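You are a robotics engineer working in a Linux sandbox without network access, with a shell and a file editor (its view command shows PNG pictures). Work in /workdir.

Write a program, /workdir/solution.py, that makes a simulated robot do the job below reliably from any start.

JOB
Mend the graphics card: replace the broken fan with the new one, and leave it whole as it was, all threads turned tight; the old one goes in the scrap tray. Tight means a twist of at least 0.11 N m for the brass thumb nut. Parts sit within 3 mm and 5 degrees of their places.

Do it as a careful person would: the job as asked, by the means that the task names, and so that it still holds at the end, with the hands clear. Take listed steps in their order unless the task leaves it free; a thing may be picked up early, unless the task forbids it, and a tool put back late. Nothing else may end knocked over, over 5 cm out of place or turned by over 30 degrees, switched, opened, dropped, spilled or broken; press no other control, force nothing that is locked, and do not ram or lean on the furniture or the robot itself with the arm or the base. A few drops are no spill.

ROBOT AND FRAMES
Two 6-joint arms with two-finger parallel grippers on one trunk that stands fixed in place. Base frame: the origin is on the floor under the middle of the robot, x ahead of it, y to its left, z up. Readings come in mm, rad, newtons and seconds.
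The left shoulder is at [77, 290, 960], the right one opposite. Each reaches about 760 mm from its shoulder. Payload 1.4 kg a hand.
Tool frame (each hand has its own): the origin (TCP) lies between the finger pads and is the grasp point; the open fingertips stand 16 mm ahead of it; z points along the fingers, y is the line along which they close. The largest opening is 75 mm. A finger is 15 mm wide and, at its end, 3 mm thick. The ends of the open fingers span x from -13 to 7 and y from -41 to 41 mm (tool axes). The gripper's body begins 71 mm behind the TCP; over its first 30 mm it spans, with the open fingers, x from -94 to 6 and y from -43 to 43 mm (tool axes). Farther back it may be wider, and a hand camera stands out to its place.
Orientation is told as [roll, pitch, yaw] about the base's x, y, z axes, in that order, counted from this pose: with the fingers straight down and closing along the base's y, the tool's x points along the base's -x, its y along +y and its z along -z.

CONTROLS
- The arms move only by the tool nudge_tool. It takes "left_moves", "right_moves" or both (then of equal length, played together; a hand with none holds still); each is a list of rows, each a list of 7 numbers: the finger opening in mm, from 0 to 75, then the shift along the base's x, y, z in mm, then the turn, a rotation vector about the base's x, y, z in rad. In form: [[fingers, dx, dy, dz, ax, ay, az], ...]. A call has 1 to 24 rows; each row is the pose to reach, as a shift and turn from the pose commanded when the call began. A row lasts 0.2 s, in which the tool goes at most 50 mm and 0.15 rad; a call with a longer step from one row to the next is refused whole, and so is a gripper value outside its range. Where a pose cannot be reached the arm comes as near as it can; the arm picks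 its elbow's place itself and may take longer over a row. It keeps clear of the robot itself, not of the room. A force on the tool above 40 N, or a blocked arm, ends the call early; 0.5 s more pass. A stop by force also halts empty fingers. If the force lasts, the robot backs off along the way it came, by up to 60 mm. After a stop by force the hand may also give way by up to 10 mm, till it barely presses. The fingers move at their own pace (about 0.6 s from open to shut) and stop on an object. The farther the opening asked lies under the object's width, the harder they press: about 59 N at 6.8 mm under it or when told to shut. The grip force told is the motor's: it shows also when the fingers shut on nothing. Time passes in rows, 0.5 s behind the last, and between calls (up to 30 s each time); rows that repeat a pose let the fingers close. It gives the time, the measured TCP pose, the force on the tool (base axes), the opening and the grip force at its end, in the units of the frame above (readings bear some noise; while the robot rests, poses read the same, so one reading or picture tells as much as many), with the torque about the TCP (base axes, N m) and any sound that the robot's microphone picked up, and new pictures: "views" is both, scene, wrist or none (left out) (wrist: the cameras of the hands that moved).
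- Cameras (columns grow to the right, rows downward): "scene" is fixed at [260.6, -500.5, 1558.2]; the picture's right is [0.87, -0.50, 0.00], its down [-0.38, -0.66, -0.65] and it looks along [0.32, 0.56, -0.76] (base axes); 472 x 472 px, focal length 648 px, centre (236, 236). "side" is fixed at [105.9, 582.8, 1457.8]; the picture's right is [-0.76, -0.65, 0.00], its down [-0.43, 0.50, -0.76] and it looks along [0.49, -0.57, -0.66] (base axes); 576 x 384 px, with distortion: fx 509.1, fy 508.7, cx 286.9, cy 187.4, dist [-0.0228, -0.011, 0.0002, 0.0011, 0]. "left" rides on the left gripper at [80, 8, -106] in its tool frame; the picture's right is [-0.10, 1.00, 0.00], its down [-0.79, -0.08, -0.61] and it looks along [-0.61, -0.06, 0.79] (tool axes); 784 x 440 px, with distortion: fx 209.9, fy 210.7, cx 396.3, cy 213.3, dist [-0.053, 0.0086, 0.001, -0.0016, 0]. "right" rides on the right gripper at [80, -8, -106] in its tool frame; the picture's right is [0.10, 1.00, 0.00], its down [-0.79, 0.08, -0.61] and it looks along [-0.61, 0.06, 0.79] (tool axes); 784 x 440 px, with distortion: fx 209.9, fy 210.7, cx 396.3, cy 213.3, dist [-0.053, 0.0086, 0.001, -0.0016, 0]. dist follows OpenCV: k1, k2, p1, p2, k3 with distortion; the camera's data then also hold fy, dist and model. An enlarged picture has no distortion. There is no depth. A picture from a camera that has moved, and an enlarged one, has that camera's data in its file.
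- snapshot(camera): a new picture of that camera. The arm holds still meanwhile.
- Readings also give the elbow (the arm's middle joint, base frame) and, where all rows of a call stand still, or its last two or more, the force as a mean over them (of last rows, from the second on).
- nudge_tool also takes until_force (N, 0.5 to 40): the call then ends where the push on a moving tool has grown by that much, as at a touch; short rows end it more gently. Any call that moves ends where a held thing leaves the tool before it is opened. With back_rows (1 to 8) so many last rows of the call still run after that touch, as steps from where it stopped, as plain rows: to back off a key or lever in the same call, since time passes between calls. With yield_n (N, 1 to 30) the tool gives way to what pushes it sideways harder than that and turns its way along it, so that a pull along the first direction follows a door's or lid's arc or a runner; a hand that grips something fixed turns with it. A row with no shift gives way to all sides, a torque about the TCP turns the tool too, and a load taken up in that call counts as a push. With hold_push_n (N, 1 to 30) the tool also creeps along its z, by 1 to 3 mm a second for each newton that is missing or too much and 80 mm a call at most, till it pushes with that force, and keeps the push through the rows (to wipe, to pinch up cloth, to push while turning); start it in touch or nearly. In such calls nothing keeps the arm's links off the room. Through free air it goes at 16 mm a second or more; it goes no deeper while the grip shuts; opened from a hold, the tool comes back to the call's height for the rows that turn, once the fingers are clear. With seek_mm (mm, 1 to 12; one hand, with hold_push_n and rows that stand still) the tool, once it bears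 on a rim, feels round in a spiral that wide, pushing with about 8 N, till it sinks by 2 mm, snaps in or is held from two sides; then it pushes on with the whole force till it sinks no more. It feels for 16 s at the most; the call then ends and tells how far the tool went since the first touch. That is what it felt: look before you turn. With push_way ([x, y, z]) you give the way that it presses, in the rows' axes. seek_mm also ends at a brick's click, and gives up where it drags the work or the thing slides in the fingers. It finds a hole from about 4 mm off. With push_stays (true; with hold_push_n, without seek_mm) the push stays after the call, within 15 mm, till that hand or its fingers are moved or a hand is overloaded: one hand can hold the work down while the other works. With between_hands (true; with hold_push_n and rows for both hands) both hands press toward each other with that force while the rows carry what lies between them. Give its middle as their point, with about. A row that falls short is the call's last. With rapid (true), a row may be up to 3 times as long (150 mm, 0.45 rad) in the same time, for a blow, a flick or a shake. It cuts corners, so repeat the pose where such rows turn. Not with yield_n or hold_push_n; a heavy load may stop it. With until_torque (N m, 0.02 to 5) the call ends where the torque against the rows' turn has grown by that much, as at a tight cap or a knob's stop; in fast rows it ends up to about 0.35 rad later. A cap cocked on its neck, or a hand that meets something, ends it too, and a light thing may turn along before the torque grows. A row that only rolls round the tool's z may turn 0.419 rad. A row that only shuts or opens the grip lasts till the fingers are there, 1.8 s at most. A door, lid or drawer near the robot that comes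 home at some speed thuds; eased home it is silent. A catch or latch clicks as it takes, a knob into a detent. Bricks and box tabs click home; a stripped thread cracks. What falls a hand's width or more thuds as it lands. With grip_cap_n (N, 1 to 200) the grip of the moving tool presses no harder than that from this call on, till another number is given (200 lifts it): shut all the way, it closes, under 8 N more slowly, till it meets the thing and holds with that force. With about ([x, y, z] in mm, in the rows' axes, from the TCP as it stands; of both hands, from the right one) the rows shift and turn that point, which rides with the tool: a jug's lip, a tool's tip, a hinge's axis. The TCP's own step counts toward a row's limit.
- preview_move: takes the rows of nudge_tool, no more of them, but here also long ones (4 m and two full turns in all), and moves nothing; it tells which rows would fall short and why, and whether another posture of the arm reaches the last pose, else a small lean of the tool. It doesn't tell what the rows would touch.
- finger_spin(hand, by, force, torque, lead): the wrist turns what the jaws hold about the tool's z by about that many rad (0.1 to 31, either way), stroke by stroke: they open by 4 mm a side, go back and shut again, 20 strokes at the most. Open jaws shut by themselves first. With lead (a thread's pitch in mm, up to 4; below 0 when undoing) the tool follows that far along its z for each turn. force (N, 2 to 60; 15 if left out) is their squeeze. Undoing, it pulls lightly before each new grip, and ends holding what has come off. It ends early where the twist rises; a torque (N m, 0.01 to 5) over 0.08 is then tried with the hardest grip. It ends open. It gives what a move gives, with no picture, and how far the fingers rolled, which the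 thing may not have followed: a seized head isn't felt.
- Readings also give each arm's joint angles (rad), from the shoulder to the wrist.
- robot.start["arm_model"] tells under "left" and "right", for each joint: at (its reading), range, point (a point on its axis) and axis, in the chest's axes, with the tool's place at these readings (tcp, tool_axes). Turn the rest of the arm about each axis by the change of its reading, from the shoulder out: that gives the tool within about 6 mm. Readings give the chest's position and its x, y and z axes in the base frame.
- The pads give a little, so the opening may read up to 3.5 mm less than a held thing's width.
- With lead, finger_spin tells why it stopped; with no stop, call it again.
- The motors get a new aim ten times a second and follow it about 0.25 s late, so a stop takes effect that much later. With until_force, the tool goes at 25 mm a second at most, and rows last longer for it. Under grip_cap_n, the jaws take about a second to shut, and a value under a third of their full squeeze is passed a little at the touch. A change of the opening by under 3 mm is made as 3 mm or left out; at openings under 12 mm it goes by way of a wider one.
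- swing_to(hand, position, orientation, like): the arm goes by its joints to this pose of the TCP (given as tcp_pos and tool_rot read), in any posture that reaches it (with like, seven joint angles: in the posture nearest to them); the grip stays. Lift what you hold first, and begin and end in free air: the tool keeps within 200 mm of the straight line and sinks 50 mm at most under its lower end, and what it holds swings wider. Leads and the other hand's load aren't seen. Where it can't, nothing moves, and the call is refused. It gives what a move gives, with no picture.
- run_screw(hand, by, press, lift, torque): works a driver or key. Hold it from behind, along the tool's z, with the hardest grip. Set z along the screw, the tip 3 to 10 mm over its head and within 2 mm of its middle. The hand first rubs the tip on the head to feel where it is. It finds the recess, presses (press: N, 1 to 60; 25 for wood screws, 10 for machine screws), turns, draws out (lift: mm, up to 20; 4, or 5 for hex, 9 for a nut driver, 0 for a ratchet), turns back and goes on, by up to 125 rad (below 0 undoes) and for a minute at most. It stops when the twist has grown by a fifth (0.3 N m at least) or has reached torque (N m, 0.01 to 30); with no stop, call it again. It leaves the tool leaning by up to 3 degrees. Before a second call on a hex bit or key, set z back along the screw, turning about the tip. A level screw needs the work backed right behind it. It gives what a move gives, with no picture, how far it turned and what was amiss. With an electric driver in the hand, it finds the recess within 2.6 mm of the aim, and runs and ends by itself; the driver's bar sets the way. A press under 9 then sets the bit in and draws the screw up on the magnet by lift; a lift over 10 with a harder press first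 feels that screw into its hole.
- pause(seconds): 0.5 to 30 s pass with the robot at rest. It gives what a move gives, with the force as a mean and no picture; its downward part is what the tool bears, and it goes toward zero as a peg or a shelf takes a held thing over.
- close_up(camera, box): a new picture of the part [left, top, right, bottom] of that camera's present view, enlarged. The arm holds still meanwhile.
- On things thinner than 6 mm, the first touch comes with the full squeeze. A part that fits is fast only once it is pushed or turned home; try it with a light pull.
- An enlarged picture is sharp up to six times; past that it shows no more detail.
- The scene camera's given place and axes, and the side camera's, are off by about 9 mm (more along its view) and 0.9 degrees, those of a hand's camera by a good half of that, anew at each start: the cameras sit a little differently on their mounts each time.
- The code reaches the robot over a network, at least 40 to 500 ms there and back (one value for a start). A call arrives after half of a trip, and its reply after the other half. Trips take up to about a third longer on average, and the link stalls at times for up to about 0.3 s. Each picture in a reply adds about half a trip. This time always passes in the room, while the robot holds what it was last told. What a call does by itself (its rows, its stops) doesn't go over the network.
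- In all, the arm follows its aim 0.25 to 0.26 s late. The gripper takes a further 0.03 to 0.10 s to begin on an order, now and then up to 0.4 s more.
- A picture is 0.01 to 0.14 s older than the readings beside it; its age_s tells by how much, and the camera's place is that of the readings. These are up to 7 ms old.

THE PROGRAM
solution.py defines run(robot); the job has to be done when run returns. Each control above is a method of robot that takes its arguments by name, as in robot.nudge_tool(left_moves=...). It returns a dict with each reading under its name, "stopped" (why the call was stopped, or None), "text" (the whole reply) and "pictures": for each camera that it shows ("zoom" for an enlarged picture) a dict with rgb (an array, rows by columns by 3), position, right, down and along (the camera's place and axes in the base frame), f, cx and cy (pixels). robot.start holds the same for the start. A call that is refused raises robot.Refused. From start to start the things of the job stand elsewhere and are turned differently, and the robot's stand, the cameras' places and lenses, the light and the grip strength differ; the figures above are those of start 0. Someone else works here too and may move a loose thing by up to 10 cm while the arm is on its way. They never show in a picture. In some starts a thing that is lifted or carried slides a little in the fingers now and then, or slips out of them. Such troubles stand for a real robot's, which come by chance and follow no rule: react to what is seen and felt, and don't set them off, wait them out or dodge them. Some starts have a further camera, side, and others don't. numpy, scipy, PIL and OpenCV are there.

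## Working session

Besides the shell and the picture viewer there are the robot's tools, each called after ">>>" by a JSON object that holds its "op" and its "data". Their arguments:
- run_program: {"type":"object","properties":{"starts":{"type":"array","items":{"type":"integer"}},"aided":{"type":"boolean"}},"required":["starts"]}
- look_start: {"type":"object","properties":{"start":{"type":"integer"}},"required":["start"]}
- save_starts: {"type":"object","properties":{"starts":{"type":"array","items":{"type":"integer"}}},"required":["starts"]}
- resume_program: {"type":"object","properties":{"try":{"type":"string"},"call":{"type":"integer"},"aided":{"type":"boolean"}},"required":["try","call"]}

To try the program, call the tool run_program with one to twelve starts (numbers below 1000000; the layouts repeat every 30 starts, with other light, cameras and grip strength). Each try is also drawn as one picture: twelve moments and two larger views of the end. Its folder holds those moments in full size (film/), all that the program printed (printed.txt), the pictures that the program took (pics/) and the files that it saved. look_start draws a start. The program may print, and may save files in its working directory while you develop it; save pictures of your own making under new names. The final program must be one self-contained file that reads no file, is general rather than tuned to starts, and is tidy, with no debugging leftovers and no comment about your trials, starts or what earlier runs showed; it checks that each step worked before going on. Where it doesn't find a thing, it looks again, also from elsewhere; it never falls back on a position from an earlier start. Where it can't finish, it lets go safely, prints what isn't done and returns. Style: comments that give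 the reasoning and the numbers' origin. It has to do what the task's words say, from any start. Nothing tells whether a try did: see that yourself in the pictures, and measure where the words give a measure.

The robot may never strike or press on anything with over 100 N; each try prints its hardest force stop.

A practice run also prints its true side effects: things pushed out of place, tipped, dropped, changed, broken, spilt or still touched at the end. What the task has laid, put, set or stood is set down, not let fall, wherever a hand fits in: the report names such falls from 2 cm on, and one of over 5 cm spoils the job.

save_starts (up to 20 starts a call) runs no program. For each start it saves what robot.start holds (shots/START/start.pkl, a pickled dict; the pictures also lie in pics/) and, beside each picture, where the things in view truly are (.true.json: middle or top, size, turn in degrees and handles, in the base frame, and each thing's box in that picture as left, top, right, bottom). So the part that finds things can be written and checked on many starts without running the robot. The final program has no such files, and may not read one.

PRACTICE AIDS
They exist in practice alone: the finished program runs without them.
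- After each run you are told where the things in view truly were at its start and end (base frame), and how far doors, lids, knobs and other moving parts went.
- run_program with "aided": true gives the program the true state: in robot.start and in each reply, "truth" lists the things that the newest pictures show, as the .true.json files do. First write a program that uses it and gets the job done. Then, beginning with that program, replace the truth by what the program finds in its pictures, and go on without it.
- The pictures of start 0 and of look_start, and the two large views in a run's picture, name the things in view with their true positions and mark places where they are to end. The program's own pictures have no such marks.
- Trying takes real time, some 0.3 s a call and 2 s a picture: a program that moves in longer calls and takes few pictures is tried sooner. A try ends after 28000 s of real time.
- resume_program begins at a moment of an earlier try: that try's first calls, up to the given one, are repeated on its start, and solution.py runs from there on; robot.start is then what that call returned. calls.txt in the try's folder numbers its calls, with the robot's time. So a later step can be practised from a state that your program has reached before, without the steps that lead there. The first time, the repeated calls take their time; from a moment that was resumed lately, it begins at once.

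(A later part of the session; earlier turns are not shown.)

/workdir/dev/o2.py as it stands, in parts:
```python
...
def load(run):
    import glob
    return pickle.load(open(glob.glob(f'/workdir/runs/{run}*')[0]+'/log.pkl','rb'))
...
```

```bash
cd /workdir; cat src/40_hands.py
```

```text
# ---------------------------------------------------------------- seeing and handling

# Slack for Arm.settle: sideways, height, tilt and heading.
ROUGH, FINE = (2, 3, 2 * DEG, 3 * DEG), (0.7, 1.2, 1 * DEG, 1.5 * DEG)
LEANS = np.array([0, 12, 22, 32, 40]) * DEG  # beyond 40 degrees the camera would touch the table
HOVER = 60       # a thing is first looked at from so far above the grip
CLEARANCE = 12   # kept while travelling: four times what the tool strays from its path
ELBOW_ROOM = 25  # kept round what is put down, for the fingers that take it again
SWING = 35 * DEG  # the hand leans so far either way with its body and its camera 20 mm above the table
AWKWARD = 150    # more strain than any two grips within reach have, unless the hand lacks room

Move = collections.namedtuple("Move", "strain arm grip goal")


def easiest(moves):
    return min(moves, key=lambda move: move.strain, default=Move(np.inf, None, None, None))


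def along_ray(eye, pose, point, z):
    """The pose, slid along the line of sight to one of its points till that is at height z."""
    ray = apply(pose, point) - eye
    return at(*(ray * ((z - eye[2]) / ray[2] - 1))) @ pose


class Bench:
    """The two arms, what they know of the table, and how they move things about on it."""

    def __init__(self, robot):
        link = Link(robot)
        self.left, self.right = self.arms = [Arm(link, side) for side in ("left", "right")]
        self.room_cameras = [Camera(link, name) for name in ("scene", "side") if name in robot.start["pictures"]]
        self.card, self.tray, self.ground = Card(), Tray("scrap tray"), Ground()
        self.things = [self.card, self.tray, *self.card.parts]
        self.parked = []

    def lying(self, but=None):
        """What lies about by itself."""
        return [thing for thing in self.things
                if thing.pose is not None and thing.in_hand is None and not thing.fitted and thing is not but]

    # ---- seeing

    def view_of(self, camera, thing, points):
        """A close-up, without what is held in front of the thing or lies on it."""
        view = camera.close_up(points)
        covers = [(arm.held, arm.pose @ arm.held.in_hand) for arm in self.arms if arm.held not in (None, thing)]
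        if thing in (self.card, self.tray) and thing.pose is not None:
            covers += [(other, other.pose) for other in self.lying(thing) if thing.distance(other.pose[:3, 3]) == 0]
        for other, pose in covers:
            view = view.without(other.covers(view, inv(view.pose) @ pose))
        return view

    def is_another(self, thing, eye, place):
        """Whether what is seen there is not the thing but its twin: the card's good fan, which
        must never be taken for one of the other two, or the other nut."""
        card = self.card
        if isinstance(thing, Fan):
            return card.pose is not None and np.linalg.norm(place[:2] - apply(card.pose, card.mark)[:2]) < 32
        return isinstance(thing, Nut) and thing.in_hand is None and any(
            nut.distance(along_ray(eye, at(*place), (0, 0, 0), nut.pose[2, 3])[:3, 3]) < 8
            for nut in card.nuts if nut is not thing and not nut.missing)

    def over_another(self, thing, pose):
        return any(other.distance(pose[:3, 3]) < 5 for other in self.lying(thing))

    def match(self, view, thing, poses, span, leeway=None):
        """The thing's fit within span of any of these poses, or None."""
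        leeway = leeway or thing.leeway
        spread = (span, span, span, leeway, leeway, max(leeway, 0.1))
        guesses = [inv(view.pose) @ pose for pose in poses]
        on_card = self.card.pose is not None and self.card.distance(poses[0][:3, 3]) < 10
        model = thing.face if isinstance(thing, Fan) and on_card and thing.in_hand is None else thing.edges
        # A true fit loses up to half of its edges in shadow. A false one finds a quarter of them
        # in a narrow search and 40 % in a wide one.
        step, keep, share = (1.5, 3, 0.45) if span < 10 else (3, 6, 0.55)
        fit = search(view, model, guesses, spread, span, step, keep)
        others = thing.look_alikes if span >= 10 else ()
        fits = [fit] + [Fit(view, model, fit.pose @ other, spread, (6, 4, 3, 2, 2)) for other in others]
        fits = [fit for fit in fits if not self.is_another(thing, view.pose[:3, 3], (view.pose @ fit.pose)[:3, 3])]
        return best_fit(fit for fit in fits if thing.recognised(fit, share))

    def match_anyhow(self, view, thing, pose, span):
        """The thing's fit near this place, whichever way it is turned or tipped. It is also tried
        at other heights on the same line of sight: the arm may be off, or it may lie on another."""
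        count = max(1, round(thing.period / (10 * DEG)))
        turns = thing.period * (np.arange(count) - count // 2) / count
        mark, z = at(*thing.mark), apply(pose, thing.mark)[2]

        def guesses(lifts):
            return [along_ray(view.pose[:3, 3], level(pose) @ mark @ at(yaw=turn) @ inv(mark), thing.mark, z + lift)
                    for turn in turns for lift in lifts]

        fit = self.match(view, thing, guesses((0, 16, 32, -16)), span, thing.level_within)
        if thing.tips and not (fit and fit.share > SURE):
            tipped = [guess @ thing.tipped(tip) for guess in guesses((0, 24)) for tip in thing.tips]
            other = self.match(view, thing, tipped, span, 0.25)
            if other and other.share > 0.65:  # with more freedom, false fits also meet more edges
                return best_fit([fit, other])
        return fit

    def note(self, arm, thing, fit):
        """Take in a sighting by a hand's camera."""
        if not isinstance(thing, (Nut, Tray)):  # these show their tilt too poorly to learn from
            arm.learn(thing, fit)
        pose, resting = arm.camera.pose @ fit.pose, TABLE + thing.height / 2
        # A nut and the tray show their distance less well than the table's height is known.
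        if thing is self.tray or (isinstance(thing, Nut) and abs(apply(pose, thing.middle)[2] - resting) < 6):
            pose = along_ray(arm.camera.pose[:3, 3], pose, thing.middle, resting)
        thing.put(pose)
        thing.seen_by = arm.camera

    def scan(self, camera, view, thing):
        """Look for a thing wherever a wide view shows its colour."""
        span, size = 10 + thing.patch / 4, np.linalg.norm(np.subtract(thing.body(), thing.mark), axis=1).max()
        seeds = [seed for seed in self.ground.seeds(view, thing) if not self.is_another(thing, view.pose[:3, 3], seed)]
        for seed in seeds[:5]:
            reach = size + span
            close = self.view_of(camera, thing, seed + corners((-reach, -reach, 0), (reach, reach, 0)))
            pose = at(*seed, 0 if thing.pose is None else yaw_of(thing.pose)) @ inv(at(*thing.mark))
            fit = self.match_anyhow(close, thing, pose, span)
            if fit:
                if isinstance(camera, HandCamera) and not isinstance(thing, (Nut, Tray)):
                    camera.arm.learn(thing, fit)
                pose = camera.pose @ fit.pose
                if tilt_of(pose) < 8 * DEG:  # the camera may be askew by so much
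                    if pose[2, 3] < TABLE + thing.height + 8 or not self.over_another(thing, pose):
                        pose = along_ray(camera.pose[:3, 3], pose, (0, 0, 0), TABLE + thing.height)
                    pose = level(pose)
                thing.put(pose)
                thing.seen_by = camera
                return True
        return False

    def locate(self, arm, thing, stray=np.inf):
        """Look at a thing from near. If it is not about where it was, plans made for it are void."""
        thing = self.card if thing.fitted else thing
        before = thing.pose
        view = self.view_of(arm.camera, thing, apply(before, thing.body(10)))
        fit = self.match(view, thing, [before @ at(yaw=turn) for turn in (0, -0.06, 0.06)], 7.5)
        if not fit or (fit.share < SURE and isinstance(thing, (Fan, Shroud))):
            view = self.view_of(arm.camera, thing, apply(before, thing.body(33)))
            fit = best_fit([fit, self.match_anyhow(view, thing, before, 33)])
        if not fit:
            thing.missing = True
            self.scan(arm.camera, arm.camera.snapshot(), thing)
            raise Trouble(f"the {thing.name} is not where it was")
        self.note(arm, thing, fit)
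        if np.linalg.norm(apply(thing.pose, thing.body()) - apply(before, thing.body()), axis=1).max() > stray:
            raise Trouble(f"the {thing.name} has moved")

    def viewpoints(self, arm):
        """High and near the robot, clear of anything on the table: first one that looks out over
        the mat, then the parking place, which looks down on its near side, then two more."""
        s = 1 if arm is self.left else -1
        return [at(x, s * y, z, -s * yaw) @ frame(rot([0, -lean, 0])) @ DOWN for x, y, z, yaw, lean in
                ((350, 300, 1000, 0.55, 0.7), (270, 360, 950, 0.3, 0), (350, 130, 1000, 0.1, 0.55),
                 (360, 150, 950, 0.6, 0.1))]

    def look_round(self, arm, viewpoint, wanted):
        self.travel(arm, viewpoint, 75)
        view = arm.camera.snapshot()
        for thing in wanted:
            if thing.missing or (thing is self.card and not arm.taught):
                self.scan(arm.camera, view, thing)
                view.pose = arm.camera.pose
        if arm.taught:  # before that, the view's direction is some degrees off
            self.ground.add(view, [thing for thing in self.lying() if not thing.missing])

    def find(self, wanted):
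        """Look for those of these things that are missing, from everywhere there is to look."""
        for arm in self.arms:
            for viewpoint in self.viewpoints(arm):
                if any(thing.missing for thing in wanted):
                    self.look_round(arm, viewpoint, wanted)
        for thing in wanted:
            for camera in self.room_cameras:
                if thing.missing:
                    self.park_both()
                    self.scan(camera, camera.snapshot(), thing)
            if thing.missing:
                raise Trouble(f"the {thing.name} is nowhere to be seen")

    def look_in_hand(self, arm, view=None):
        """Measure how the held thing sits in the fingers, and tell whether it was recognised."""
        thing, pose = arm.held, arm.pose @ arm.held.in_hand
        view = view or arm.camera.close_up(apply(pose, thing.body(10)))
        # The pads leave it free to slide along them and to swivel about the line between them.
        swivels = [arm.pose @ frame(rot([0, angle, 0]), (0, 0, 10)) @ at(z=-10) @ thing.in_hand
                   for angle in (0, -0.15, 0.15, -0.3, 0.3)]
        fit = self.match(view, thing, [pose], 4.5) or self.match(view, thing, swivels, 15)
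        if fit:
            seen = arm.camera.seat @ fit.pose
            if isinstance(thing, Nut):  # its depth between the fingers is known better than it is seen
                seen = along_ray(arm.camera.seat[:3, 3], seen, thing.middle, apply(thing.in_hand, thing.middle)[2])
            thing.in_hand = seen
        return bool(fit)

    # ---- planning

    def strain(self, arm, pose, thing):
        """How awkward a tool pose is for taking or leaving a thing; infinite out of reach. The
        unit is one degree of lean, and a millimetre of lacking room counts as four."""
        low, high = (arm.chain.stretch(at(z=z) @ pose) for z in (0, HOVER))
        roll, lean = abs(arm.chain.roll(pose)), tilt_of(pose @ DOWN)
        if min(low, high) < 0.45 or roll + 0.6 * lean > 1.8:
            return np.inf
        if high > REACH and arm.chain.stretch(arm.chain.canted(at(z=HOVER) @ pose, thing.cants)) > REACH:
            return np.inf
        fingers, body = (apply(pose, points) for points in hand_points(thing.opening))
        tip, others = apply(pose, (0, 0, FINGER_TIP)), self.lying(thing)
        beside = [other for other in others if other.distance(tip) > 0]
        room = min(self.ground.headroom(body, others, 8), self.ground.headroom(fingers, beside, 4))
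        cost = lean / DEG + 4 * roll ** 2 + 300 * max(0, high - 0.93) + 4 * max(0, 5 - room)
        cost += AWKWARD * (high > REACH)
        if isinstance(thing, Fan) and self.card.distance(tip) == 0:  # only the long sides have room
            cost += 1000 * (1 - abs(pose[:3, 1] @ self.card.pose[:3, 1]))
        return cost

    def deliveries(self, thing, goals, arms, leans):
        """For each arm and grip, the move that leaves the thing at the easiest of goals. These
        are pairs of the strain that is still to come from there, and a pose."""
        moves = []
        for arm, way, lean in itertools.product(arms, range(thing.ways), leans):
            grip = thing.grip(2 * np.pi * way / thing.ways, lean)
            moves.append(easiest(Move(rest + self.strain(arm, goal @ grip, thing), arm, grip, goal)
                                 for rest, goal in goals))
        return [move for move in moves if move.strain < np.inf]

    def move_from(self, thing, start, deliveries):
        return easiest(move._replace(strain=move.strain + self.strain(move.arm, start @ move.grip, thing))
                       for move in deliveries)

    def plan(self, thing, goals, arms, leans=LEANS, relays=0):
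        """The first move on the easiest way to one of goals. If no one grip will do, the thing is
        set down and taken anew on the way, so many times at the most."""
        moves = self.deliveries(thing, [(0, goal) for goal in goals], arms, leans)
        best = self.move_from(thing, thing.pose, moves)
        for _ in range(relays):
            if best.strain > AWKWARD:
                spots = itertools.islice(self.spots(thing, thing.pose[:3, 3], np.arange(12) * 30 * DEG), 0, None, 7)
                rated = ((self.move_from(thing, spot, moves).strain, spot) for spot in spots)
                stops = list(itertools.islice((pair for pair in rated if pair[0] < AWKWARD), 120))
                moves = self.deliveries(thing, stops, self.arms, LEANS)
                best = easiest([best, self.move_from(thing, thing.pose, moves)])
        return best

    def spots(self, thing, near, yaws, margin=ELBOW_ROOM):
        """Poses at which the thing can lie on the mat, the nearest first."""
        others = self.lying(thing)
        for place in self.ground.places(near):
            for yaw in yaws:
                pose = thing.lying(*place, yaw)
                if self.ground.free(thing, pose, others, margin):
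                    yield pose

    # ---- moving

    def travel(self, arm, goal, opening=None):
        """Up, over and down, and no higher than need be, so that what slips falls a short way."""
        for other in self.arms:
            if other is not arm and other not in self.parked:
                self.park(other)
        self.parked = [other for other in self.arms if other is not arm]
        points = np.concatenate(hand_points(arm.gap if opening is None else opening))
        if arm.held:
            points = np.r_[points, apply(arm.held.in_hand, arm.held.underside())]
        path, rises = [arm.pose], []
        for pose in arm.line(goal, 25)[:-1]:
            bearing, excess = arm.chain.bearing(pose[:3, 3]), max(0, arm.chain.stretch(pose) - REACH)
            path.append(at(*(-excess * arm.chain.length * np.array([np.cos(bearing), np.sin(bearing)]))) @ pose)
        path.append(goal)
        for pose in path:
            low = apply(pose, points)
            # A loose part that has been moved unseen stands up to 20 mm high.
            room = min(self.ground.headroom(low, self.lying(), CLEARANCE), low[:, 2].min() - TABLE - 20)
            rises.append(max(0, (1 if arm.held else 3) * CLEARANCE - room))
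        over = [at(z=max(rises[max(0, k - 1):k + 2])) @ pose for k, pose in enumerate(path)]
        climb = arm.line(over[0], 15) + over[:1] * 2 if rises[0] > 3 else []  # the arm cuts corners
        arm.follow(climb + over[1:] + arm.line(goal, 15, over[-1]), opening)

    def park(self, arm):
        was_parked, self.parked = self.parked, self.arms
        try:
            self.travel(arm, self.viewpoints(arm)[1], None if arm.held else 75)
        finally:
            self.parked = was_parked
        self.parked = [*was_parked, arm]

    def park_both(self):
        for arm in self.arms:
            if arm not in self.parked:
                self.park(arm)

    def hold(self, arm, thing):
        """Check that the shut fingers are on the thing, and from now on count it as held."""
        if not self.grips(arm, thing):
            raise Trouble(f"the fingers shut to {arm.gap} mm, which is not the {thing.name}")
        arm.held, thing.in_hand, thing.fitted = thing, inv(arm.pose) @ thing.pose, False

    @staticmethod
    def grips(arm, thing):
        return -3.5 < arm.gap - thing.width < 0.7  # the pads give up to 3.5 mm

    def pick(self, arm, thing, grip):
        def above(z):  # in the plane of the pads, which is not upright if the thing lies tipped
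            pose = thing.pose @ grip
            return arm.chain.canted(at(*(z * (np.eye(3)[2] - pose[2, 1] * pose[:3, 1]))) @ pose, thing.cants)

        self.travel(arm, above(HOVER), thing.opening)
        self.locate(arm, thing, stray=40)
        high, low = above(HOVER - 15), above(thing.depth + 9)
        arm.follow(arm.line(high, 15) + arm.line(low, 10, high))
        self.locate(arm, thing, stray=12)
        arm.settle(above(thing.depth + 9), ROUGH)
        arm.move(above(0), 4)
        self.locate(arm, thing, stray=6)
        arm.settle(above(0), FINE)
        arm.fingers(0)
        thing.put(above(0) @ inv(grip))  # canted pads tip it along
        self.hold(arm, thing)
        arm.move(at(z=24) @ arm.pose, 3)  # slowly, and far enough to clear any pins

    def let_go(self, arm):
        thing = arm.held
        thing.put(arm.pose @ thing.in_hand)
        arm.held = thing.in_hand = None
        arm.fingers(min(thing.opening, thing.width + 14))

    def set_down(self, arm, goal):
        """Lower the held thing till it stands at goal, and only then let go of it."""
        thing = arm.held

        def above(z):
            return arm.chain.canted(at(z=z) @ goal @ inv(thing.in_hand), thing.cants)

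        over = above(30)
        self.travel(arm, over)
        self.look_in_hand(arm)
        # The joints are soft: the card hangs 13 mm low, and 5 mm too far presses with about 4 N.
        near = above(8 + np.clip(over[2, 3] - arm.pose[2, 3], 0, 15))
        arm.follow(arm.line(near, 7, over) + arm.line(above(-5), 2.5, near))
        lowest, wanted = (apply(pose, thing.body())[:, 2].min() for pose in (arm.pose @ thing.in_hand, goal))
        if lowest > wanted + 6:
            self.ground.room[self.ground.cells(apply(goal, thing.underside()))] = 0
            raise Trouble(f"something is in the way of the {thing.name}")
        self.let_go(arm)
        if tilt_of(goal) < 8 * DEG:
            thing.put(level(thing.pose, goal[2, 3]))
        arm.move(at(z=HOVER - 10) @ arm.pose)

    def put_aside(self, arm):
        """Set the held thing down on the best of the free spots nearby."""
        thing, here = arm.held, arm.pose @ arm.held.in_hand
        yaws = yaw_of(here) + np.array([0, -30, 30, -60, 60, -90, 90]) * DEG
        for margin in (2 * ELBOW_ROOM, ELBOW_ROOM):  # turning the nuts can swing the card's far end by 25 mm
            rated = ((self.strain(arm, spot @ inv(thing.in_hand), thing)
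                      + 0.2 * np.linalg.norm(spot[:2, 3] - here[:2, 3]), spot)
                     for spot in self.spots(thing, here[:3, 3], yaws, margin))
            choice = list(itertools.islice((pair for pair in rated if pair[0] < np.inf), 150))
            if choice:
                return self.set_down(arm, min(choice, key=lambda pair: pair[0])[1])
        raise Trouble(f"there is no room for the {thing.name}")

    def fetch(self, thing, goals, arms, leans=LEANS):
        """Take a thing so that one of these arms can bring it to one of goals; gives the arm and
        that goal."""
        for relays in (2, 1, 0):
            move = self.plan(thing, goals, arms, leans, relays)
            if move.strain == np.inf:
                break
            self.pick(move.arm, thing, move.grip)
            if any(move.goal is goal for goal in goals):
                return move.arm, move.goal
            self.set_down(move.arm, move.goal)
        raise Trouble(f"the {thing.name} is out of reach")

    def quarter_turn(self, nut):
        """Raise the top of a fallen nut: take it with the hand leaning one way, and put it down
        with the hand leaning the other way. It tips the rest of the quarter by itself."""
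        def tool(place, heading, lean):
            return at(*place, heading) @ frame(rot([0, -lean, 0])) @ at(z=FINGER_TIP - 2) @ DOWN

        middle, axis = apply(nut.pose, nut.middle), nut.pose[:3, 2]
        ways = 2 if abs(axis[2]) < 0.7 else nut.ways
        choices = [(arm, np.arctan2(axis[1], axis[0]) + 2 * np.pi * way / ways, SWING * (-1) ** (way + 1))
                   for arm in self.arms for way in range(ways)]
        arm, heading, lean = min(choices, key=lambda c: self.strain(c[0], tool(middle, *c[1:]), nut))
        self.pick(arm, nut, inv(nut.pose) @ tool(middle, heading, lean))
        spots = itertools.islice(self.spots(nut, middle, np.arange(8) * 45 * DEG, 2 * ELBOW_ROOM), 300)
        ends = [tool((*spot[:2, 3], TABLE + 9.5), yaw_of(spot), -lean) for spot in spots]
        end = min(ends, key=lambda end: self.strain(arm, end, nut) + 0.2 * np.linalg.norm(end[:3, 3] - middle))
        self.set_down(arm, end @ nut.in_hand)
        return arm

    def recover(self):
        """After a trouble: empty the hands, lift them clear, and find what has gone astray."""
        for arm in self.arms:
            thing = arm.held
            if thing and not self.grips(arm, thing):
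                fell = arm.pose @ thing.in_hand
                self.let_go(arm)
                thing.put(thing.lying(fell[0, 3], fell[1, 3], yaw_of(fell)))
                thing.missing = True
            if arm not in self.parked:
                opening = None if arm.held else min(75, arm.gap + 16)
                arm.move(at(z=30 * (arm.pose[2, 3] < TABLE + 100)) @ arm.pose, 5, opening)
                for thing in self.things:
                    if thing.missing and thing.pose is not None:
                        self.scan(arm.camera, arm.camera.snapshot(), thing)
            if arm.held:
                self.put_aside(arm)
        self.find([thing for thing in self.things if thing.missing])
```

```bash
cd /workdir; cat src/50_job.py; cat dev/hooks.py; cat b.sh
```

```text
# ---------------------------------------------------------------- the job

STROKE = 4.0           # the wrist's roll allows 4.2 rad about a vertical axis
ROLL_FRICTION = 0.075  # the twist that is read while the wrist turns freely
TIGHT = 0.175          # 0.11 N m are asked; the rest covers the readings' noise of 0.025 N m
STEP = 0.15            # once a nut is seated, a turn this long adds about 0.055 N m
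PRESS = 10             # aiming so much too low presses with about 6 N, and the mat holds the card


class Repair(Bench):
    """The steps of the repair. Each can be begun again after a trouble."""

    def __init__(self, robot):
        super().__init__(robot)
        self.home = None  # where the card lay, if it had to be moved
        self.counter_drag = np.zeros(2)

    def survey(self):
        wanted = [self.card, self.card.new_fan, self.tray]
        self.park_both()
        for arm in self.arms:
            if not arm.camera.calibrate():
                self.travel(arm, self.viewpoints(arm)[3])
                if not arm.camera.calibrate():
                    raise Trouble(f"the {arm.side} camera does not show the fingers")
        for thing in wanted:
            thing.missing = thing.pose is None
        for arm in self.arms[::-1]:
            for viewpoint in self.viewpoints(arm)[:2]:
                self.look_round(arm, viewpoint, wanted)
        self.find(wanted)

    # ---- the card's place

    def workable(self, pose, spare):
        """Whether the left hand can turn all round both studs of a card that lies here, with so
        many mm to spare. The nuts need the hand upright, and that reaches only about 480 mm from
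        the arm's foot."""
        arm = self.left
        others = [thing for thing in self.lying(self.card) if thing.pose[2, 3] < TABLE + 30]  # not those on the card
        hand = np.concatenate(hand_points(Nut.opening))
        for nut in self.card.nuts:
            poses = [self.over_nut(nut, roll, pose) for roll in np.linspace(-STROKE / 2, STROKE / 2, 7)]
            if not 0.5 < arm.chain.stretch(poses[3]) < REACH - spare / arm.chain.length:
                return False
            if self.ground.headroom(np.concatenate([apply(p, hand) for p in poses]), others, 4 + spare) < 5:
                return False
        return True

    def bring_card_near(self):
        card = self.card
        if not self.workable(card.pose, 8):  # turning the nuts drags it about so far
            for margin, turns in ((ELBOW_ROOM, (0, -20, 20, -45, 45)), (5, np.arange(-90, 91, 15))):
                spots = self.spots(card, card.pose[:3, 3], yaw_of(card.pose) + np.array(turns) * DEG, margin)
                # 12 mm more allow for where it comes to lie.
                goals = list(itertools.islice((spot for spot in spots if self.workable(spot, 20)), 6))
                if self.plan(card, goals, self.arms).strain < np.inf:
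                    break
            if self.home is None:
                self.home = level(card.pose, TABLE + card.height)
            self.set_down(*self.fetch(card, goals, self.arms))
        self.study_card()

    def study_card(self):
        """Views of the card from widely different postures calibrate the arm for the fine work."""
        card = self.card
        for x, z, roll in ((0, 100, 0), (-50, 60, -1.5), (50, 60, 1.5)):
            place = card.pose @ at(x, 0, z)
            self.travel(self.left, at(*place[:3, 3], self.left.chain.bearing(place[:3, 3]) + roll) @ DOWN)
            self.locate(self.left, card)

    def work_on_card(self, step, part):
        """Do a step, but first fetch the card back if it has been moved out of reach."""
        card = self.card
        if not self.workable(card.pose, 0):
            if card.shroud.fitted and not any(nut.fitted for nut in card.nuts):
                self.take_off(card.shroud)  # the card cannot be lifted by a loose shroud
            self.bring_card_near()
        elif card.seen_by is not self.left.camera:  # the two arms' reckonings differ by up to 25 mm
            self.study_card()
        step(part)

    def put_card_back(self):
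        if self.home is not None:
            self.set_down(*self.fetch(self.card, [self.home], self.arms))

    # ---- parts on the card

    def look_on_card(self, part):
        """See the card and a part over it in one picture, so that the arm's errors drop out.
        Gives the part's pose."""
        arm, card = self.left, self.card
        pose = arm.pose @ part.in_hand if arm.held else card.pose @ part.seat
        view = arm.camera.close_up(np.r_[apply(card.pose, card.body(5)), apply(pose, part.body(5))])
        if arm.held:
            pose = arm.pose @ part.in_hand if self.look_in_hand(arm, view) else None
        elif not isinstance(part, Nut):  # a nut on its stud is kept track of by counting its turns
            fit = self.match(view, part, [pose], 7.5)
            pose = view.pose @ fit.pose if fit else None
        if pose is not None:
            view = view.without(part.covers(view, inv(view.pose) @ pose))
            fit = self.match(view, card, [level(card.pose) @ at(yaw=turn) for turn in (0, -0.05, 0.05)], 7.5)
            if fit:
                card.put(view.pose @ fit.pose)
                return pose
        self.locate(arm, card, stray=4)
        raise Trouble(f"the {part.name} is not seen clearly on the card")

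    def seats(self, part):
        """The poses in which a part fits the card. The shroud goes on the way it came off."""
        ways = 1 if part is self.card.shroud else part.ways
        return [part.seat @ at(yaw=2 * np.pi * way / ways) for way in range(ways)]

    def outlook(self, nut, seat):
        """How well the hand's camera sees the card while it brings the nut to this seat. From
        beyond the card's end, the fingers hide most of it."""
        tool = self.card.pose @ seat @ inv(nut.in_hand)
        inward, roll = tool[:3, 0] @ (self.card.pose - tool)[:3, 3] / STUD_X, abs(self.left.chain.roll(tool))
        return min(inward, 0.6) - 0.1 * roll if roll < STROKE / 2 - 0.1 else -np.inf

    def gauge(self, nut, seat):
        """Stand the held nut on the shroud, beside its stud. Its distance from the camera, which
        so small a thing shows poorly, is then that of the shroud."""
        arm, card = self.left, self.card

        def beside(z):
            return card.pose @ at(0, 19, z) @ seat @ inv(nut.in_hand)  # the fingers clear the stud by 4 mm

        self.travel(arm, beside(nut.clear + 14))
        self.look_on_card(nut)
        arm.move(beside(nut.clear + 4))
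        arm.settle(beside(nut.clear + 4), ROUGH)
        arm.move(beside(-6), 2)
        self.look_on_card(nut)
        seen = inv(card.pose) @ arm.pose @ nut.in_hand
        eye = apply(inv(card.pose), arm.camera.pose[:3, 3])
        nut.in_hand = inv(arm.pose) @ card.pose @ along_ray(eye, seen, nut.middle, nut.height / 2)

    def lower_onto_pins(self, part, depth):
        """Fetch a part and lower it over its pins, till it stands depth above its seat."""
        arm, card = self.left, self.card
        _, goal = self.fetch(part, [card.pose @ seat for seat in self.seats(part)], [arm], LEANS[:1])
        seat = inv(card.pose) @ goal
        # The pins' chamfers catch about 1.3 mm; the heading may use 0.5 mm of that at the ends.
        slack = np.array([0.6, 1.5, 1.5 * DEG, 0.5 / part.high[0] if part.period else 0.1])

        def above(z, aside=(0, 0)):
            return card.pose @ seat @ at(*aside, z) @ inv(part.in_hand)

        def off_seat():
            self.look_on_card(part)
            return (inv(card.pose @ seat) @ arm.pose @ part.in_hand)[:3, 3]

        if isinstance(part, Nut):
            seat = max(self.seats(part), key=functools.partial(self.outlook, part))
            self.gauge(part, seat)
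        self.travel(arm, above(part.clear + 16))
        self.look_on_card(part)
        taken = part.in_hand
        arm.move(above(part.clear + 6), 6)
        for shift in ((0, 0), (0, 0), (1, 0), (-1, 0), (0, 1), (0, -1)):
            for _ in range(8):
                self.look_on_card(part)
                slid = untwist(inv(taken) @ part.in_hand)
                if np.linalg.norm(slid[3:5]) > 6 * DEG or (not part.period and np.linalg.norm(slid[:3]) > 2):
                    raise Trouble(f"the {part.name} has slid in the fingers")
                # It starts 2.5 mm up the slanted way that passes through the pins' tips.
                bottom = apply(part.in_hand, (0, 0, -part.height))
                slant = arm.slant(bottom)
                start = at(*(2.5 * slant + arm.pose[:2, :2] @ shift)) @ above(part.clear + 2.5)
                if not arm.settle(start, slack, bottom, 2, slant):
                    break
            arm.dip(6)
            arm.move(above(depth - 5), 1.5)
            off = off_seat()
            if isinstance(part, Nut):
                # On the stud's tip it stands only 3.3 mm higher, and would fall when let go. Pushed
                # across the stud, it then drops in or slides away, while one that is in stays.
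                arm.move(above(depth - 5, -3 * off[:2] / np.linalg.norm(off[:2])), 1.5)
                off = off_seat()
            if off[2] < depth + 1.7 and np.linalg.norm(off[:2]) < 1.8:
                return
            arm.move(at(z=5) @ arm.pose, 2)
        raise Trouble(f"the {part.name} does not go onto its pins")

    def fit(self, part):
        arm, card = self.left, self.card
        self.lower_onto_pins(part, 0)
        self.let_go(arm)
        arm.move(at(z=28) @ arm.pose, 5)
        part.put(self.look_on_card(part))
        off = min((untwist(inv(card.pose @ seat) @ part.pose) for seat in self.seats(part)), key=lambda d: abs(d[5]))
        if np.linalg.norm(off[:3]) > 2 or np.linalg.norm(off[3:]) > 3 * DEG:
            raise Trouble(f"the {part.name} does not sit right")
        part.fitted = True
        if part is card.shroud:
            self.note_shroud_seat()

    def note_shroud_seat(self):
        """The shroud has a millimetre of play on its studs, and from now on the studs are found
        mostly by its outline. So see where it has come to lie on the board."""
        card, shroud = self.card, self.card.shroud
        view = self.view_of(self.left.camera, card, apply(card.pose, card.body(5)))
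        top = Fit(view, shroud.edges, inv(view.pose) @ shroud.pose, (3, 3, 3, 0.03, 0.03, 0.03), (3, 2, 2))
        board = Fit(view, card.round_shroud, top.pose, (0.6, 0.6, 0.01, 1e-4, 1e-4, 0.5 * DEG), (5, 4, 3, 2, 2))
        shroud.seat = inv(board.pose) @ top.pose

    def take_off(self, part):
        arm = self.left
        if part.fitted and isinstance(part, Nut):
            self.unscrew(part)
        elif part.fitted or self.card.distance(apply(part.pose, part.underside())).min() < 5:
            self.fetch(part, [part.pose], [arm])
        if arm.held:
            self.put_aside(arm)

    def scrap_old_fan(self):
        fan, tray = self.card.old_fan, self.tray

        def middle(yaw):
            return at(*apply(tray.pose, (0, 0, tray.floor + fan.height)), yaw)

        arm, goal = self.fetch(fan, [middle(yaw) for yaw in np.arange(12) * 30 * DEG], self.arms)
        self.travel(arm, at(z=40) @ goal @ inv(fan.in_hand))
        self.locate(arm, tray)
        self.set_down(arm, middle(yaw_of(goal)))
        self.locate(arm, fan)
        if tray.distance(apply(fan.pose, fan.body(3))).max() > 0:
            raise Trouble("the broken fan is not inside the tray")

    # ---- the nuts

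    def over_nut(self, nut, roll, card_pose=None):
        """The tool's pose on a nut on its stud, turned so far from the arm's bearing."""
        top = (self.card.pose if card_pose is None else card_pose) @ nut.seat @ at(z=nut.rise)
        return top @ nut.grip(self.left.chain.bearing(top[:3, 3]) + roll - yaw_of(top), 0)

    def take_hold(self, nut, roll):
        """Shut the fingers on a nut on its stud, at this roll."""
        arm, goal, up = self.left, self.over_nut(nut, roll), at(z=nut.depth + 7)
        if np.linalg.norm(gap_between(goal, arm.pose)[:3]) < 15:
            # The fingers stray by up to 8 mm in a quick swing, so they swing back above the nut.
            back = [up @ self.over_nut(nut, r) for r in np.linspace(arm.chain.roll(arm.pose), roll, 13)]
            arm.follow(arm.line(back[0], 6) + back, nut.opening, rapid=True)
            self.look_on_card(nut)
            # A stroke ends some mm off its start and drags the card; the next one aims against that.
            dragged = (self.over_nut(nut, roll) - goal)[:2, 3]
            self.counter_drag = np.clip(self.counter_drag - 0.7 * dragged, -4, 4)
        else:
            self.travel(arm, at(z=10) @ up @ goal, nut.opening)
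            self.locate(arm, self.card)
        arm.settle(up @ self.over_nut(nut, roll), (3.5, 12, 3 * DEG, 5 * DEG))
        arm.move(self.over_nut(nut, roll), 4)
        arm.settle(self.over_nut(nut, roll), (1.2, 1.5, 1.5 * DEG, 3 * DEG))
        arm.fingers(0)
        if arm.gap < nut.width / 2:
            nut.fitted, nut.missing = False, True
            raise Trouble(f"the {nut.name} is not on its stud")

    def turn_nut(self, nut, angle, press=0.0):
        """Turn about the stud with shut fingers, following the thread and aiming press mm lower."""
        arm, stud, start = self.left, self.card.pose @ nut.seat, self.left.pose
        climb = nut.pitch / (2 * np.pi)
        turns = np.linspace(0, angle, int(abs(angle) / 0.23) + 3)[1:]
        poses = [at(*(abs(turn) / STROKE * self.counter_drag)) @ stud @ at(z=turn * climb - press, yaw=turn)
                 @ inv(stud) @ start for turn in turns]
        arm.follow(poses, rapid=True)
        if not self.grips(arm, nut):
            raise Trouble(f"the fingers are not on the {nut.name}")
        turned = arm.chain.roll(arm.pose) - arm.chain.roll(start)
        nut.rise = np.clip(nut.rise + climb * turned, 0, nut.thread + 0.4)

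    def lifts_off(self, nut):
        """Try a light pull: either the nut leaves its stud, or the card's end comes along."""
        arm, card = self.left, self.card
        self.look_on_card(nut)
        held, stud, pull = arm.pose, card.pose @ nut.seat, 0
        for _ in range(3):  # the card's weight holds the soft arm back by up to 7 mm
            lift = arm.pose[2, 3] - held[2, 3]
            if lift < 9:
                pull += 12 - lift
                arm.move(at(z=pull) @ held, 1.5)
        view = self.view_of(arm.camera, card, apply(card.pose, card.body(12)))
        fit = self.match(view, card, [card.pose, at(z=5) @ card.pose], 7.5)
        if not fit or (view.pose @ fit.pose @ nut.seat)[2, 3] > stud[2, 3] + 4:
            arm.move(at(z=-3) @ held, 1.5)
            return False
        nut.put(arm.pose @ inv(held) @ stud @ at(z=nut.thread))
        self.hold(arm, nut)
        arm.move(at(z=10) @ arm.pose, 3)
        return True

    def unscrew(self, nut):
        self.counter_drag = np.zeros(2)
        for _ in range(16):  # the thread takes ten strokes of 0.5 mm
            self.take_hold(nut, -STROKE / 2)
            if nut.rise < 0.2:
                self.turn_nut(nut, 6 * STEP, PRESS)
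            # Left at the very end of its thread it may bind, and a long turn would take the card round.
            for _ in range(10 if nut.rise > nut.thread else 0):
                self.turn_nut(nut, STEP)
                if -self.left.reading("wrist_torque")[2] - ROLL_FRICTION > TIGHT:
                    raise Trouble(f"the {nut.name} binds")
            self.turn_nut(nut, STROKE / 2 - self.left.chain.roll(self.left.pose))
            if nut.rise > nut.thread + 0.2 and self.lifts_off(nut):
                return
        raise Trouble(f"the {nut.name} does not come off")

    def stroke_makes_tight(self, nut):
        """Screw the nut on as far as the wrist goes, unless it comes tight before that.

        A long turn would strip a tight nut or take the card round with it, so the last of the
        thread goes in short steps, and the twist is read after each."""
        arm, twists = self.left, []
        while (rest := arm.chain.roll(arm.pose) + STROKE / 2) > STEP:
            free = (nut.rise - 0.12) * 2 * np.pi / nut.pitch
            if free > STEP:
                self.turn_nut(nut, -min(rest, free), press=1)
                continue
            self.turn_nut(nut, -STEP, PRESS)
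            twists.append(arm.reading("wrist_torque")[2] - ROLL_FRICTION)
            # Where the card slips first, the mean of five readings is sure with less to spare.
            if sum(twists[-2:]) / 2 > TIGHT or sum(twists[-5:]) / 5 > TIGHT - 0.035:
                return True
            if sum(twist > 0.07 for twist in twists) > 10:
                raise Trouble(f"the {nut.name} bears only {np.mean(twists[-5:]):.2f} N m")
        return False

    def screw_on(self, nut):
        arm, self.counter_drag = self.left, np.zeros(2)
        if not self.card.shroud.fitted:
            self.fit(self.card.shroud)
        if nut.fitted:
            self.take_hold(nut, STROKE / 2)
        else:
            self.lower_onto_pins(nut, nut.thread)
            arm.held = nut.in_hand = None
            nut.fitted, nut.rise = True, nut.thread
        for _ in range(16):
            if self.stroke_makes_tight(nut):
                arm.move(at(z=30) @ arm.pose, 5, nut.opening)
                return
            self.take_hold(nut, STROKE / 2)
        raise Trouble(f"the {nut.name} does not come tight")

    # ---- all of it

    def steps(self):
        card = self.card

        def each(words, step, parts):
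            return [(f"{words} the {part.name}", functools.partial(self.work_on_card, step, part)) for part in parts]

        return [("find the card, the new fan and the tray", self.survey),
                ("bring the card within reach", self.bring_card_near),
                *each("take off", self.take_off, [*card.nuts, card.shroud]),
                ("put the broken fan in the scrap tray", self.scrap_old_fan),
                *each("fit", self.fit, [card.new_fan, card.shroud]),
                *each("screw on", self.screw_on, card.nuts),
                ("put the card back", self.put_card_back),
                ("take the hands clear", self.park_both)]

    def attempt(self, name, step):
        for tries in range(8):
            try:
                if tries:
                    self.recover()
                step()
                return True
            except Trouble as why:
                print(f"Trying to {name}: {why}.")
        return False

    def give_up(self):
        """Put down what is held and take the hands clear, as far as that can be done."""
        for thing in self.things:
            thing.missing = False
        with contextlib.suppress(Trouble):
            self.recover()
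        for arm in self.arms:
            with contextlib.suppress(Trouble):
                if arm.held:  # no free spot took it, so it stays on whatever lies below
                    arm.touch_down()
                    self.let_go(arm)
                    arm.move(at(z=HOVER) @ arm.pose)
                self.park(arm)


def run(robot):
    repair = Repair(robot)
    steps = repair.steps()
    for done, (name, step) in enumerate(steps):
        if not repair.attempt(name, step):
            repair.give_up()
            print("Not done:", "; ".join(name for name, _ in steps[done:]))
            return
    print("The fan is replaced, both nuts are tight, and the broken fan is in the scrap tray.")

# ---- development hooks
import pickle, time, zlib, base64, io, traceback
LOG=[]; TRUTH={}; CK={}; BASE=[0]; VERB=1
np.set_printoptions(suppress=True,linewidth=200,precision=2)
def show(six): return (np.array(six)*[1,1,1,57.3,57.3,57.3]).round(1)
def now(): return LOG and next((l[2]['time_s'] for l in LOG[::-1] if 'time_s' in l[2]),0)
def P(*a): print(f'[{BASE[0]+len(LOG)} {now()}]',*a,file=TRACE,flush=True)
TRACE=open('trace.txt','w')
_call=Link.call
def _logged(self,name,**kw):
    t0=time.time(); o=_call(self,name,**kw); kw['real']=(t0,time.time())
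    slim=dict(o); slim['pictures']={n:{k:v for k,v in p.items() if k!='rgb'} for n,p in (o.get('pictures') or {}).items()}
    LOG.append((name,kw,slim))
    for t in o.get('truth') or []:
        if 'centre' in t: TRUTH.setdefault(t['name'],{})[BASE[0]+len(LOG)]=TRUTH.get(t['name'],{}).get(BASE[0]+len(LOG),[])+[t]
    ex=[l for l in o['text'].split('\n') if name!='close_up' and name!='snapshot' and not l.startswith(('left_','right_','chest','time','left joints allow','right joints allow'))]
    if o.get('stopped') or ex: P('   reply',o.get('stopped'),ex)
    return o
Link.call=_logged
def truth(thing):
    n={'card':'fan shroud' if JOB[0].card.shroud.fitted else 'graphics card','shroud':'fan shroud'}.get(thing.name,'brass thumb nut' if isinstance(thing,Nut) else thing.name)
    d=TRUTH.get(n); 
    if not d: return ''
    k=max(d); return f'truth@{k} '+' '.join(str([*[int(x) for x in t['centre']],int(t['yaw']),t['tilt']]) for t in d[k])
def pshow(p): return np.r_[p[:3,3],yaw_of(p)/DEG,tilt_of(p)/DEG].round(1)
_view=HandCamera.view
def _view2(self,reply):
    v=_view(self,reply); LOG[-1][1].update(pose=v.pose,X=self.seat,gap=self.arm.gap,tool=self.arm.pose,fits=[]); v.log=LOG[-1][1]; return v
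HandCamera.view=_view2
_search=search
def search(view,model,guesses,spread,span,step,keep=3):
    t=time.time(); f=_search(view,model,guesses,spread,span,step,keep); th=model.__self__
    ok=th.recognised(f,.45 if span<10 else .55); mid=guesses[len(guesses)//2] if len(guesses)>5 else guesses[0]
    P(f'     fit {th.name[-12:]} span {span} n {f.count}/{f.shown.sum()} {f.share:.2f}','' if ok else 'FAIL',show(untwist(inv(mid)@f.pose)),f'{time.time()-t:.1f}s')
    if hasattr(view,'log'): view.log['fits'].append(dict(name=th.name,pose=f.pose,guess=mid,edges=f.edges.points,agreed=f.agreed,shown=f.shown,ok=ok,fitted=[p.fitted for p in JOB[0].card.parts]))
    return f
def wrap_(cls,name,before=None,after=None):
    f=getattr(cls,name)
    def g(self,*a,**k):
        if before: before(self,*a,**k)
        r=f(self,*a,**k)
        if after: after(self,r,*a,**k)
        return r
    setattr(cls,name,g)
def state(a): return f"F {a.reading('contact_force')} T {a.reading('wrist_torque')} gap {a.gap} lead {np.degrees(a.lead).round(1)}"
wrap_(HandCamera,'calibrate',after=lambda s,r:P('  hand-eye',s.name,r,show(untwist(inv(s.seat_as_told)@s.seat))))
wrap_(Bench,'scan',after=lambda s,r,c,v,t:P('  scan',c.name,t.name,r,pshow(t.pose) if r else '',truth(t)))
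wrap_(Bench,'note',after=lambda s,r,a,t,f:P('   saw',t.name,pshow(t.pose),'learnt' if a.landmark is t else '',truth(t)))
wrap_(Bench,'pick',before=lambda s,a,t,g:P('  pick',a.side,t.name,'lean',round(tilt_of(g@DOWN)/DEG),'roll',round(a.chain.roll(t.pose@g),2),'stretch',round(a.chain.stretch(t.pose@g),3),'strain',round(s.strain(a,t.pose@g,t))),after=lambda s,r,a,t,g:P('  picked',pshow(a.pose@t.in_hand),state(a)))
wrap_(Bench,'set_down',before=lambda s,a,g:P('  set_down',a.side,a.held.name,pshow(g)))
wrap_(Bench,'let_go',before=lambda s,a:P('  let_go',pshow(a.pose@a.held.in_hand),state(a)))
wrap_(Bench,'travel',after=lambda s,r,a,g,o=None:P('   travelled',a.side,g[:3,3].round(),'miss',show(gap_between(g,a.pose))))
wrap_(Arm,'settle',after=lambda s,r,g,sl,p=(0,0,0),*a,**k:P('   settle',r,show(gap_between(g@at(*p),s.pose@at(*p)))))
wrap_(Repair,'take_hold',after=lambda s,r,n,*a:P('   rise pred',round(n.rise,2),'stud',(s.card.pose@n.seat)[:2,3].round(1),'yaw',pshow(s.card.pose)[3:],'cd',s.counter_drag.round(1),truth(n)))
wrap_(Repair,'note_shroud_seat',after=lambda s,r:P('  shroud seat',show(untwist(s.card.shroud.seat))))
wrap_(Repair,'lifts_off',after=lambda s,r,n:P('  lifts_off',r))
wrap_(Arm,'dip',before=lambda s,d:setattr(s,'p0',s.pose),after=lambda s,r,d:P('   dip',show(gap_between(s.pose,s.p0)),'slant',s.slant((0,0,20))))
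wrap_(Repair,'turn_nut',after=lambda s,r,*a,**k:P('   turned',np.array([*a[1:],*k.values()]),'rise',round(a[0].rise,2),'roll',round(s.left.chain.roll(s.left.pose),2),state(s.left)))
wrap_(Repair,'look_on_card',after=lambda s,r,p:(s.left.held or not isinstance(p,Nut)) and P('   on card',p.name[-12:],show(untwist(inv(s.card.pose@p.seat)@r)),truth(p)))
JOB=[None]
class _P(pickle.Pickler):
    def persistent_id(self,o):
        if isinstance(o,type) and globals().get(o.__name__) is o: return ('class',o.__name__)
        if o is JOB[0].left.link.robot: return ('robot',0)
        if isinstance(o,np.ndarray) and o.shape[:2] in((440,784),(443,784),(472,472),(384,576)): return ('none',0)
def checkpoint(name):
    b=io.BytesIO(); _P(b).dump(JOB[0]); CK[BASE[0]+len(LOG)]=(name,zlib.compress(b.getvalue())); P('CHECKPOINT',name)
def restore(text,robot):
    class U(pickle.Unpickler):
        def persistent_load(self,p): return {'class':lambda:globals()[p[1]],'robot':lambda:robot,'none':lambda:None}[p[0]]()
    return U(io.BytesIO(zlib.decompress(base64.b64decode(text)))).load()
def save(): pickle.dump(LOG,open('log.pkl','wb')); pickle.dump(CK,open('ck.pkl','wb'))
_attempt=Repair.attempt; SKIP=[None]; STOP=[None]; _print=print
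class Enough(BaseException): pass
def _attempt2(self,name,step):
    if SKIP[0] and SKIP[0]!=name: return True
    SKIP[0]=None; checkpoint(name)
    if STOP[0] and STOP[0] in name: raise Enough()
    def traced():
        try: step()
        except Trouble as w: P('TROUBLE',w); raise
    return _attempt(self,name,traced)
Repair.attempt=_attempt2
_init=Repair.__init__; RESUME=[None]
def _init2(self,robot):
    if RESUME[0]:
        BASE[0],SKIP[0],text=RESUME[0]; self.__dict__.update(restore(text,robot).__dict__); self.left.link.readings=robot.start if 'left_tcp_pos' in robot.start else self.left.link.readings
    else: _init(self,robot)
    JOB[0]=self
Repair.__init__=_init2
_run=run
def run(robot):
    t=time.time()
    try: _run(robot)
    except Enough: pass
    except Exception: traceback.print_exc(file=TRACE); print(traceback.format_exc()[-900:])
    finally: save(); print('calls',len(LOG),'sim',now(),'real',round(time.time()-t))
#!/bin/bash
# b.sh [dev file] [run folder prefix, call]  : development build
cd /workdir; cat src/*.py dev/hooks.py > solution.py
[ -n "$1" ] && [ "$1" != - ] && cat dev/$1.py >> solution.py
if [ -n "$2" ]; then python3 - "$2" "$3" >> solution.py <<'P'
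import pickle,sys,glob,base64
ck=pickle.load(open(glob.glob(f'/workdir/runs/{sys.argv[1]}*')[0]+'/ck.pkl','rb')); n=int(sys.argv[2]); name,b=ck[n]
print(f'RESUME[0]=({n},{name!r},{base64.b64encode(b)!r})')
P
fi
python3 -c "import ast;ast.parse(open('solution.py').read())"; wc solution.py
```

```bash
cd /workdir; grep -l "left the tool" runs/*/trace.txt; grep -h "left the tool" runs/*/trace.txt | grep reply | cut -c1-150; grep -c "has slid" runs/*/trace.txt | grep -v ":0"; python3 - <<'P'
import pickle,numpy as np
s=pickle.load(open('shots/0/start.pkl','rb'))
print(np.round(s['arm_model']['left']['range'],2))
P
./b.sh -
```

```text
runs/020_start5/trace.txt
runs/021_start7/trace.txt
runs/024_start75/trace.txt
runs/024_start77/trace.txt
runs/027_start83/trace.txt
[36 53.6]    reply stopped in row 14 (left hand): the held thing left the tool; the commanded pose is now the measured one ['stopped in row 14 (left h
[191 489.9]    reply stopped in row 11 (left hand): the held thing left the tool; the commanded pose is now the measured one ['stopped in row 11 (left
[93 175.9]    reply stopped in row 6 (left hand): the held thing left the tool; the commanded pose is now the measured one ['stopped in row 6 (left ha
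[133 235.4]    reply stopped in row 9 (left hand): the held thing left the tool; the commanded pose is now the measured one ['stopped in row 9 (left h
[33 53.8]    reply stopped in row 14 (left hand): the held thing left the tool; the commanded pose is now the measured one ['stopped in row 14 (left h
[198 444.1]    reply stopped in row 4 (left hand): the held thing left the tool; the commanded pose is now the measured one ['stopped in row 4 (left h
[231 495.1]    reply stopped in row 11 (left hand): the held thing left the tool; the commanded pose is now the measured one ['stopped in row 11 (left
runs/022_start61/trace.txt:1
[[-2.58  3.02]
 [-1.54  2.06]
 [ 0.    0.  ]
 [ 0.03  3.05]
 [-1.54  1.54]
 [ 0.03  3.11]
 [-2.06  2.06]]
 1979 12283 98964 solution.py
```

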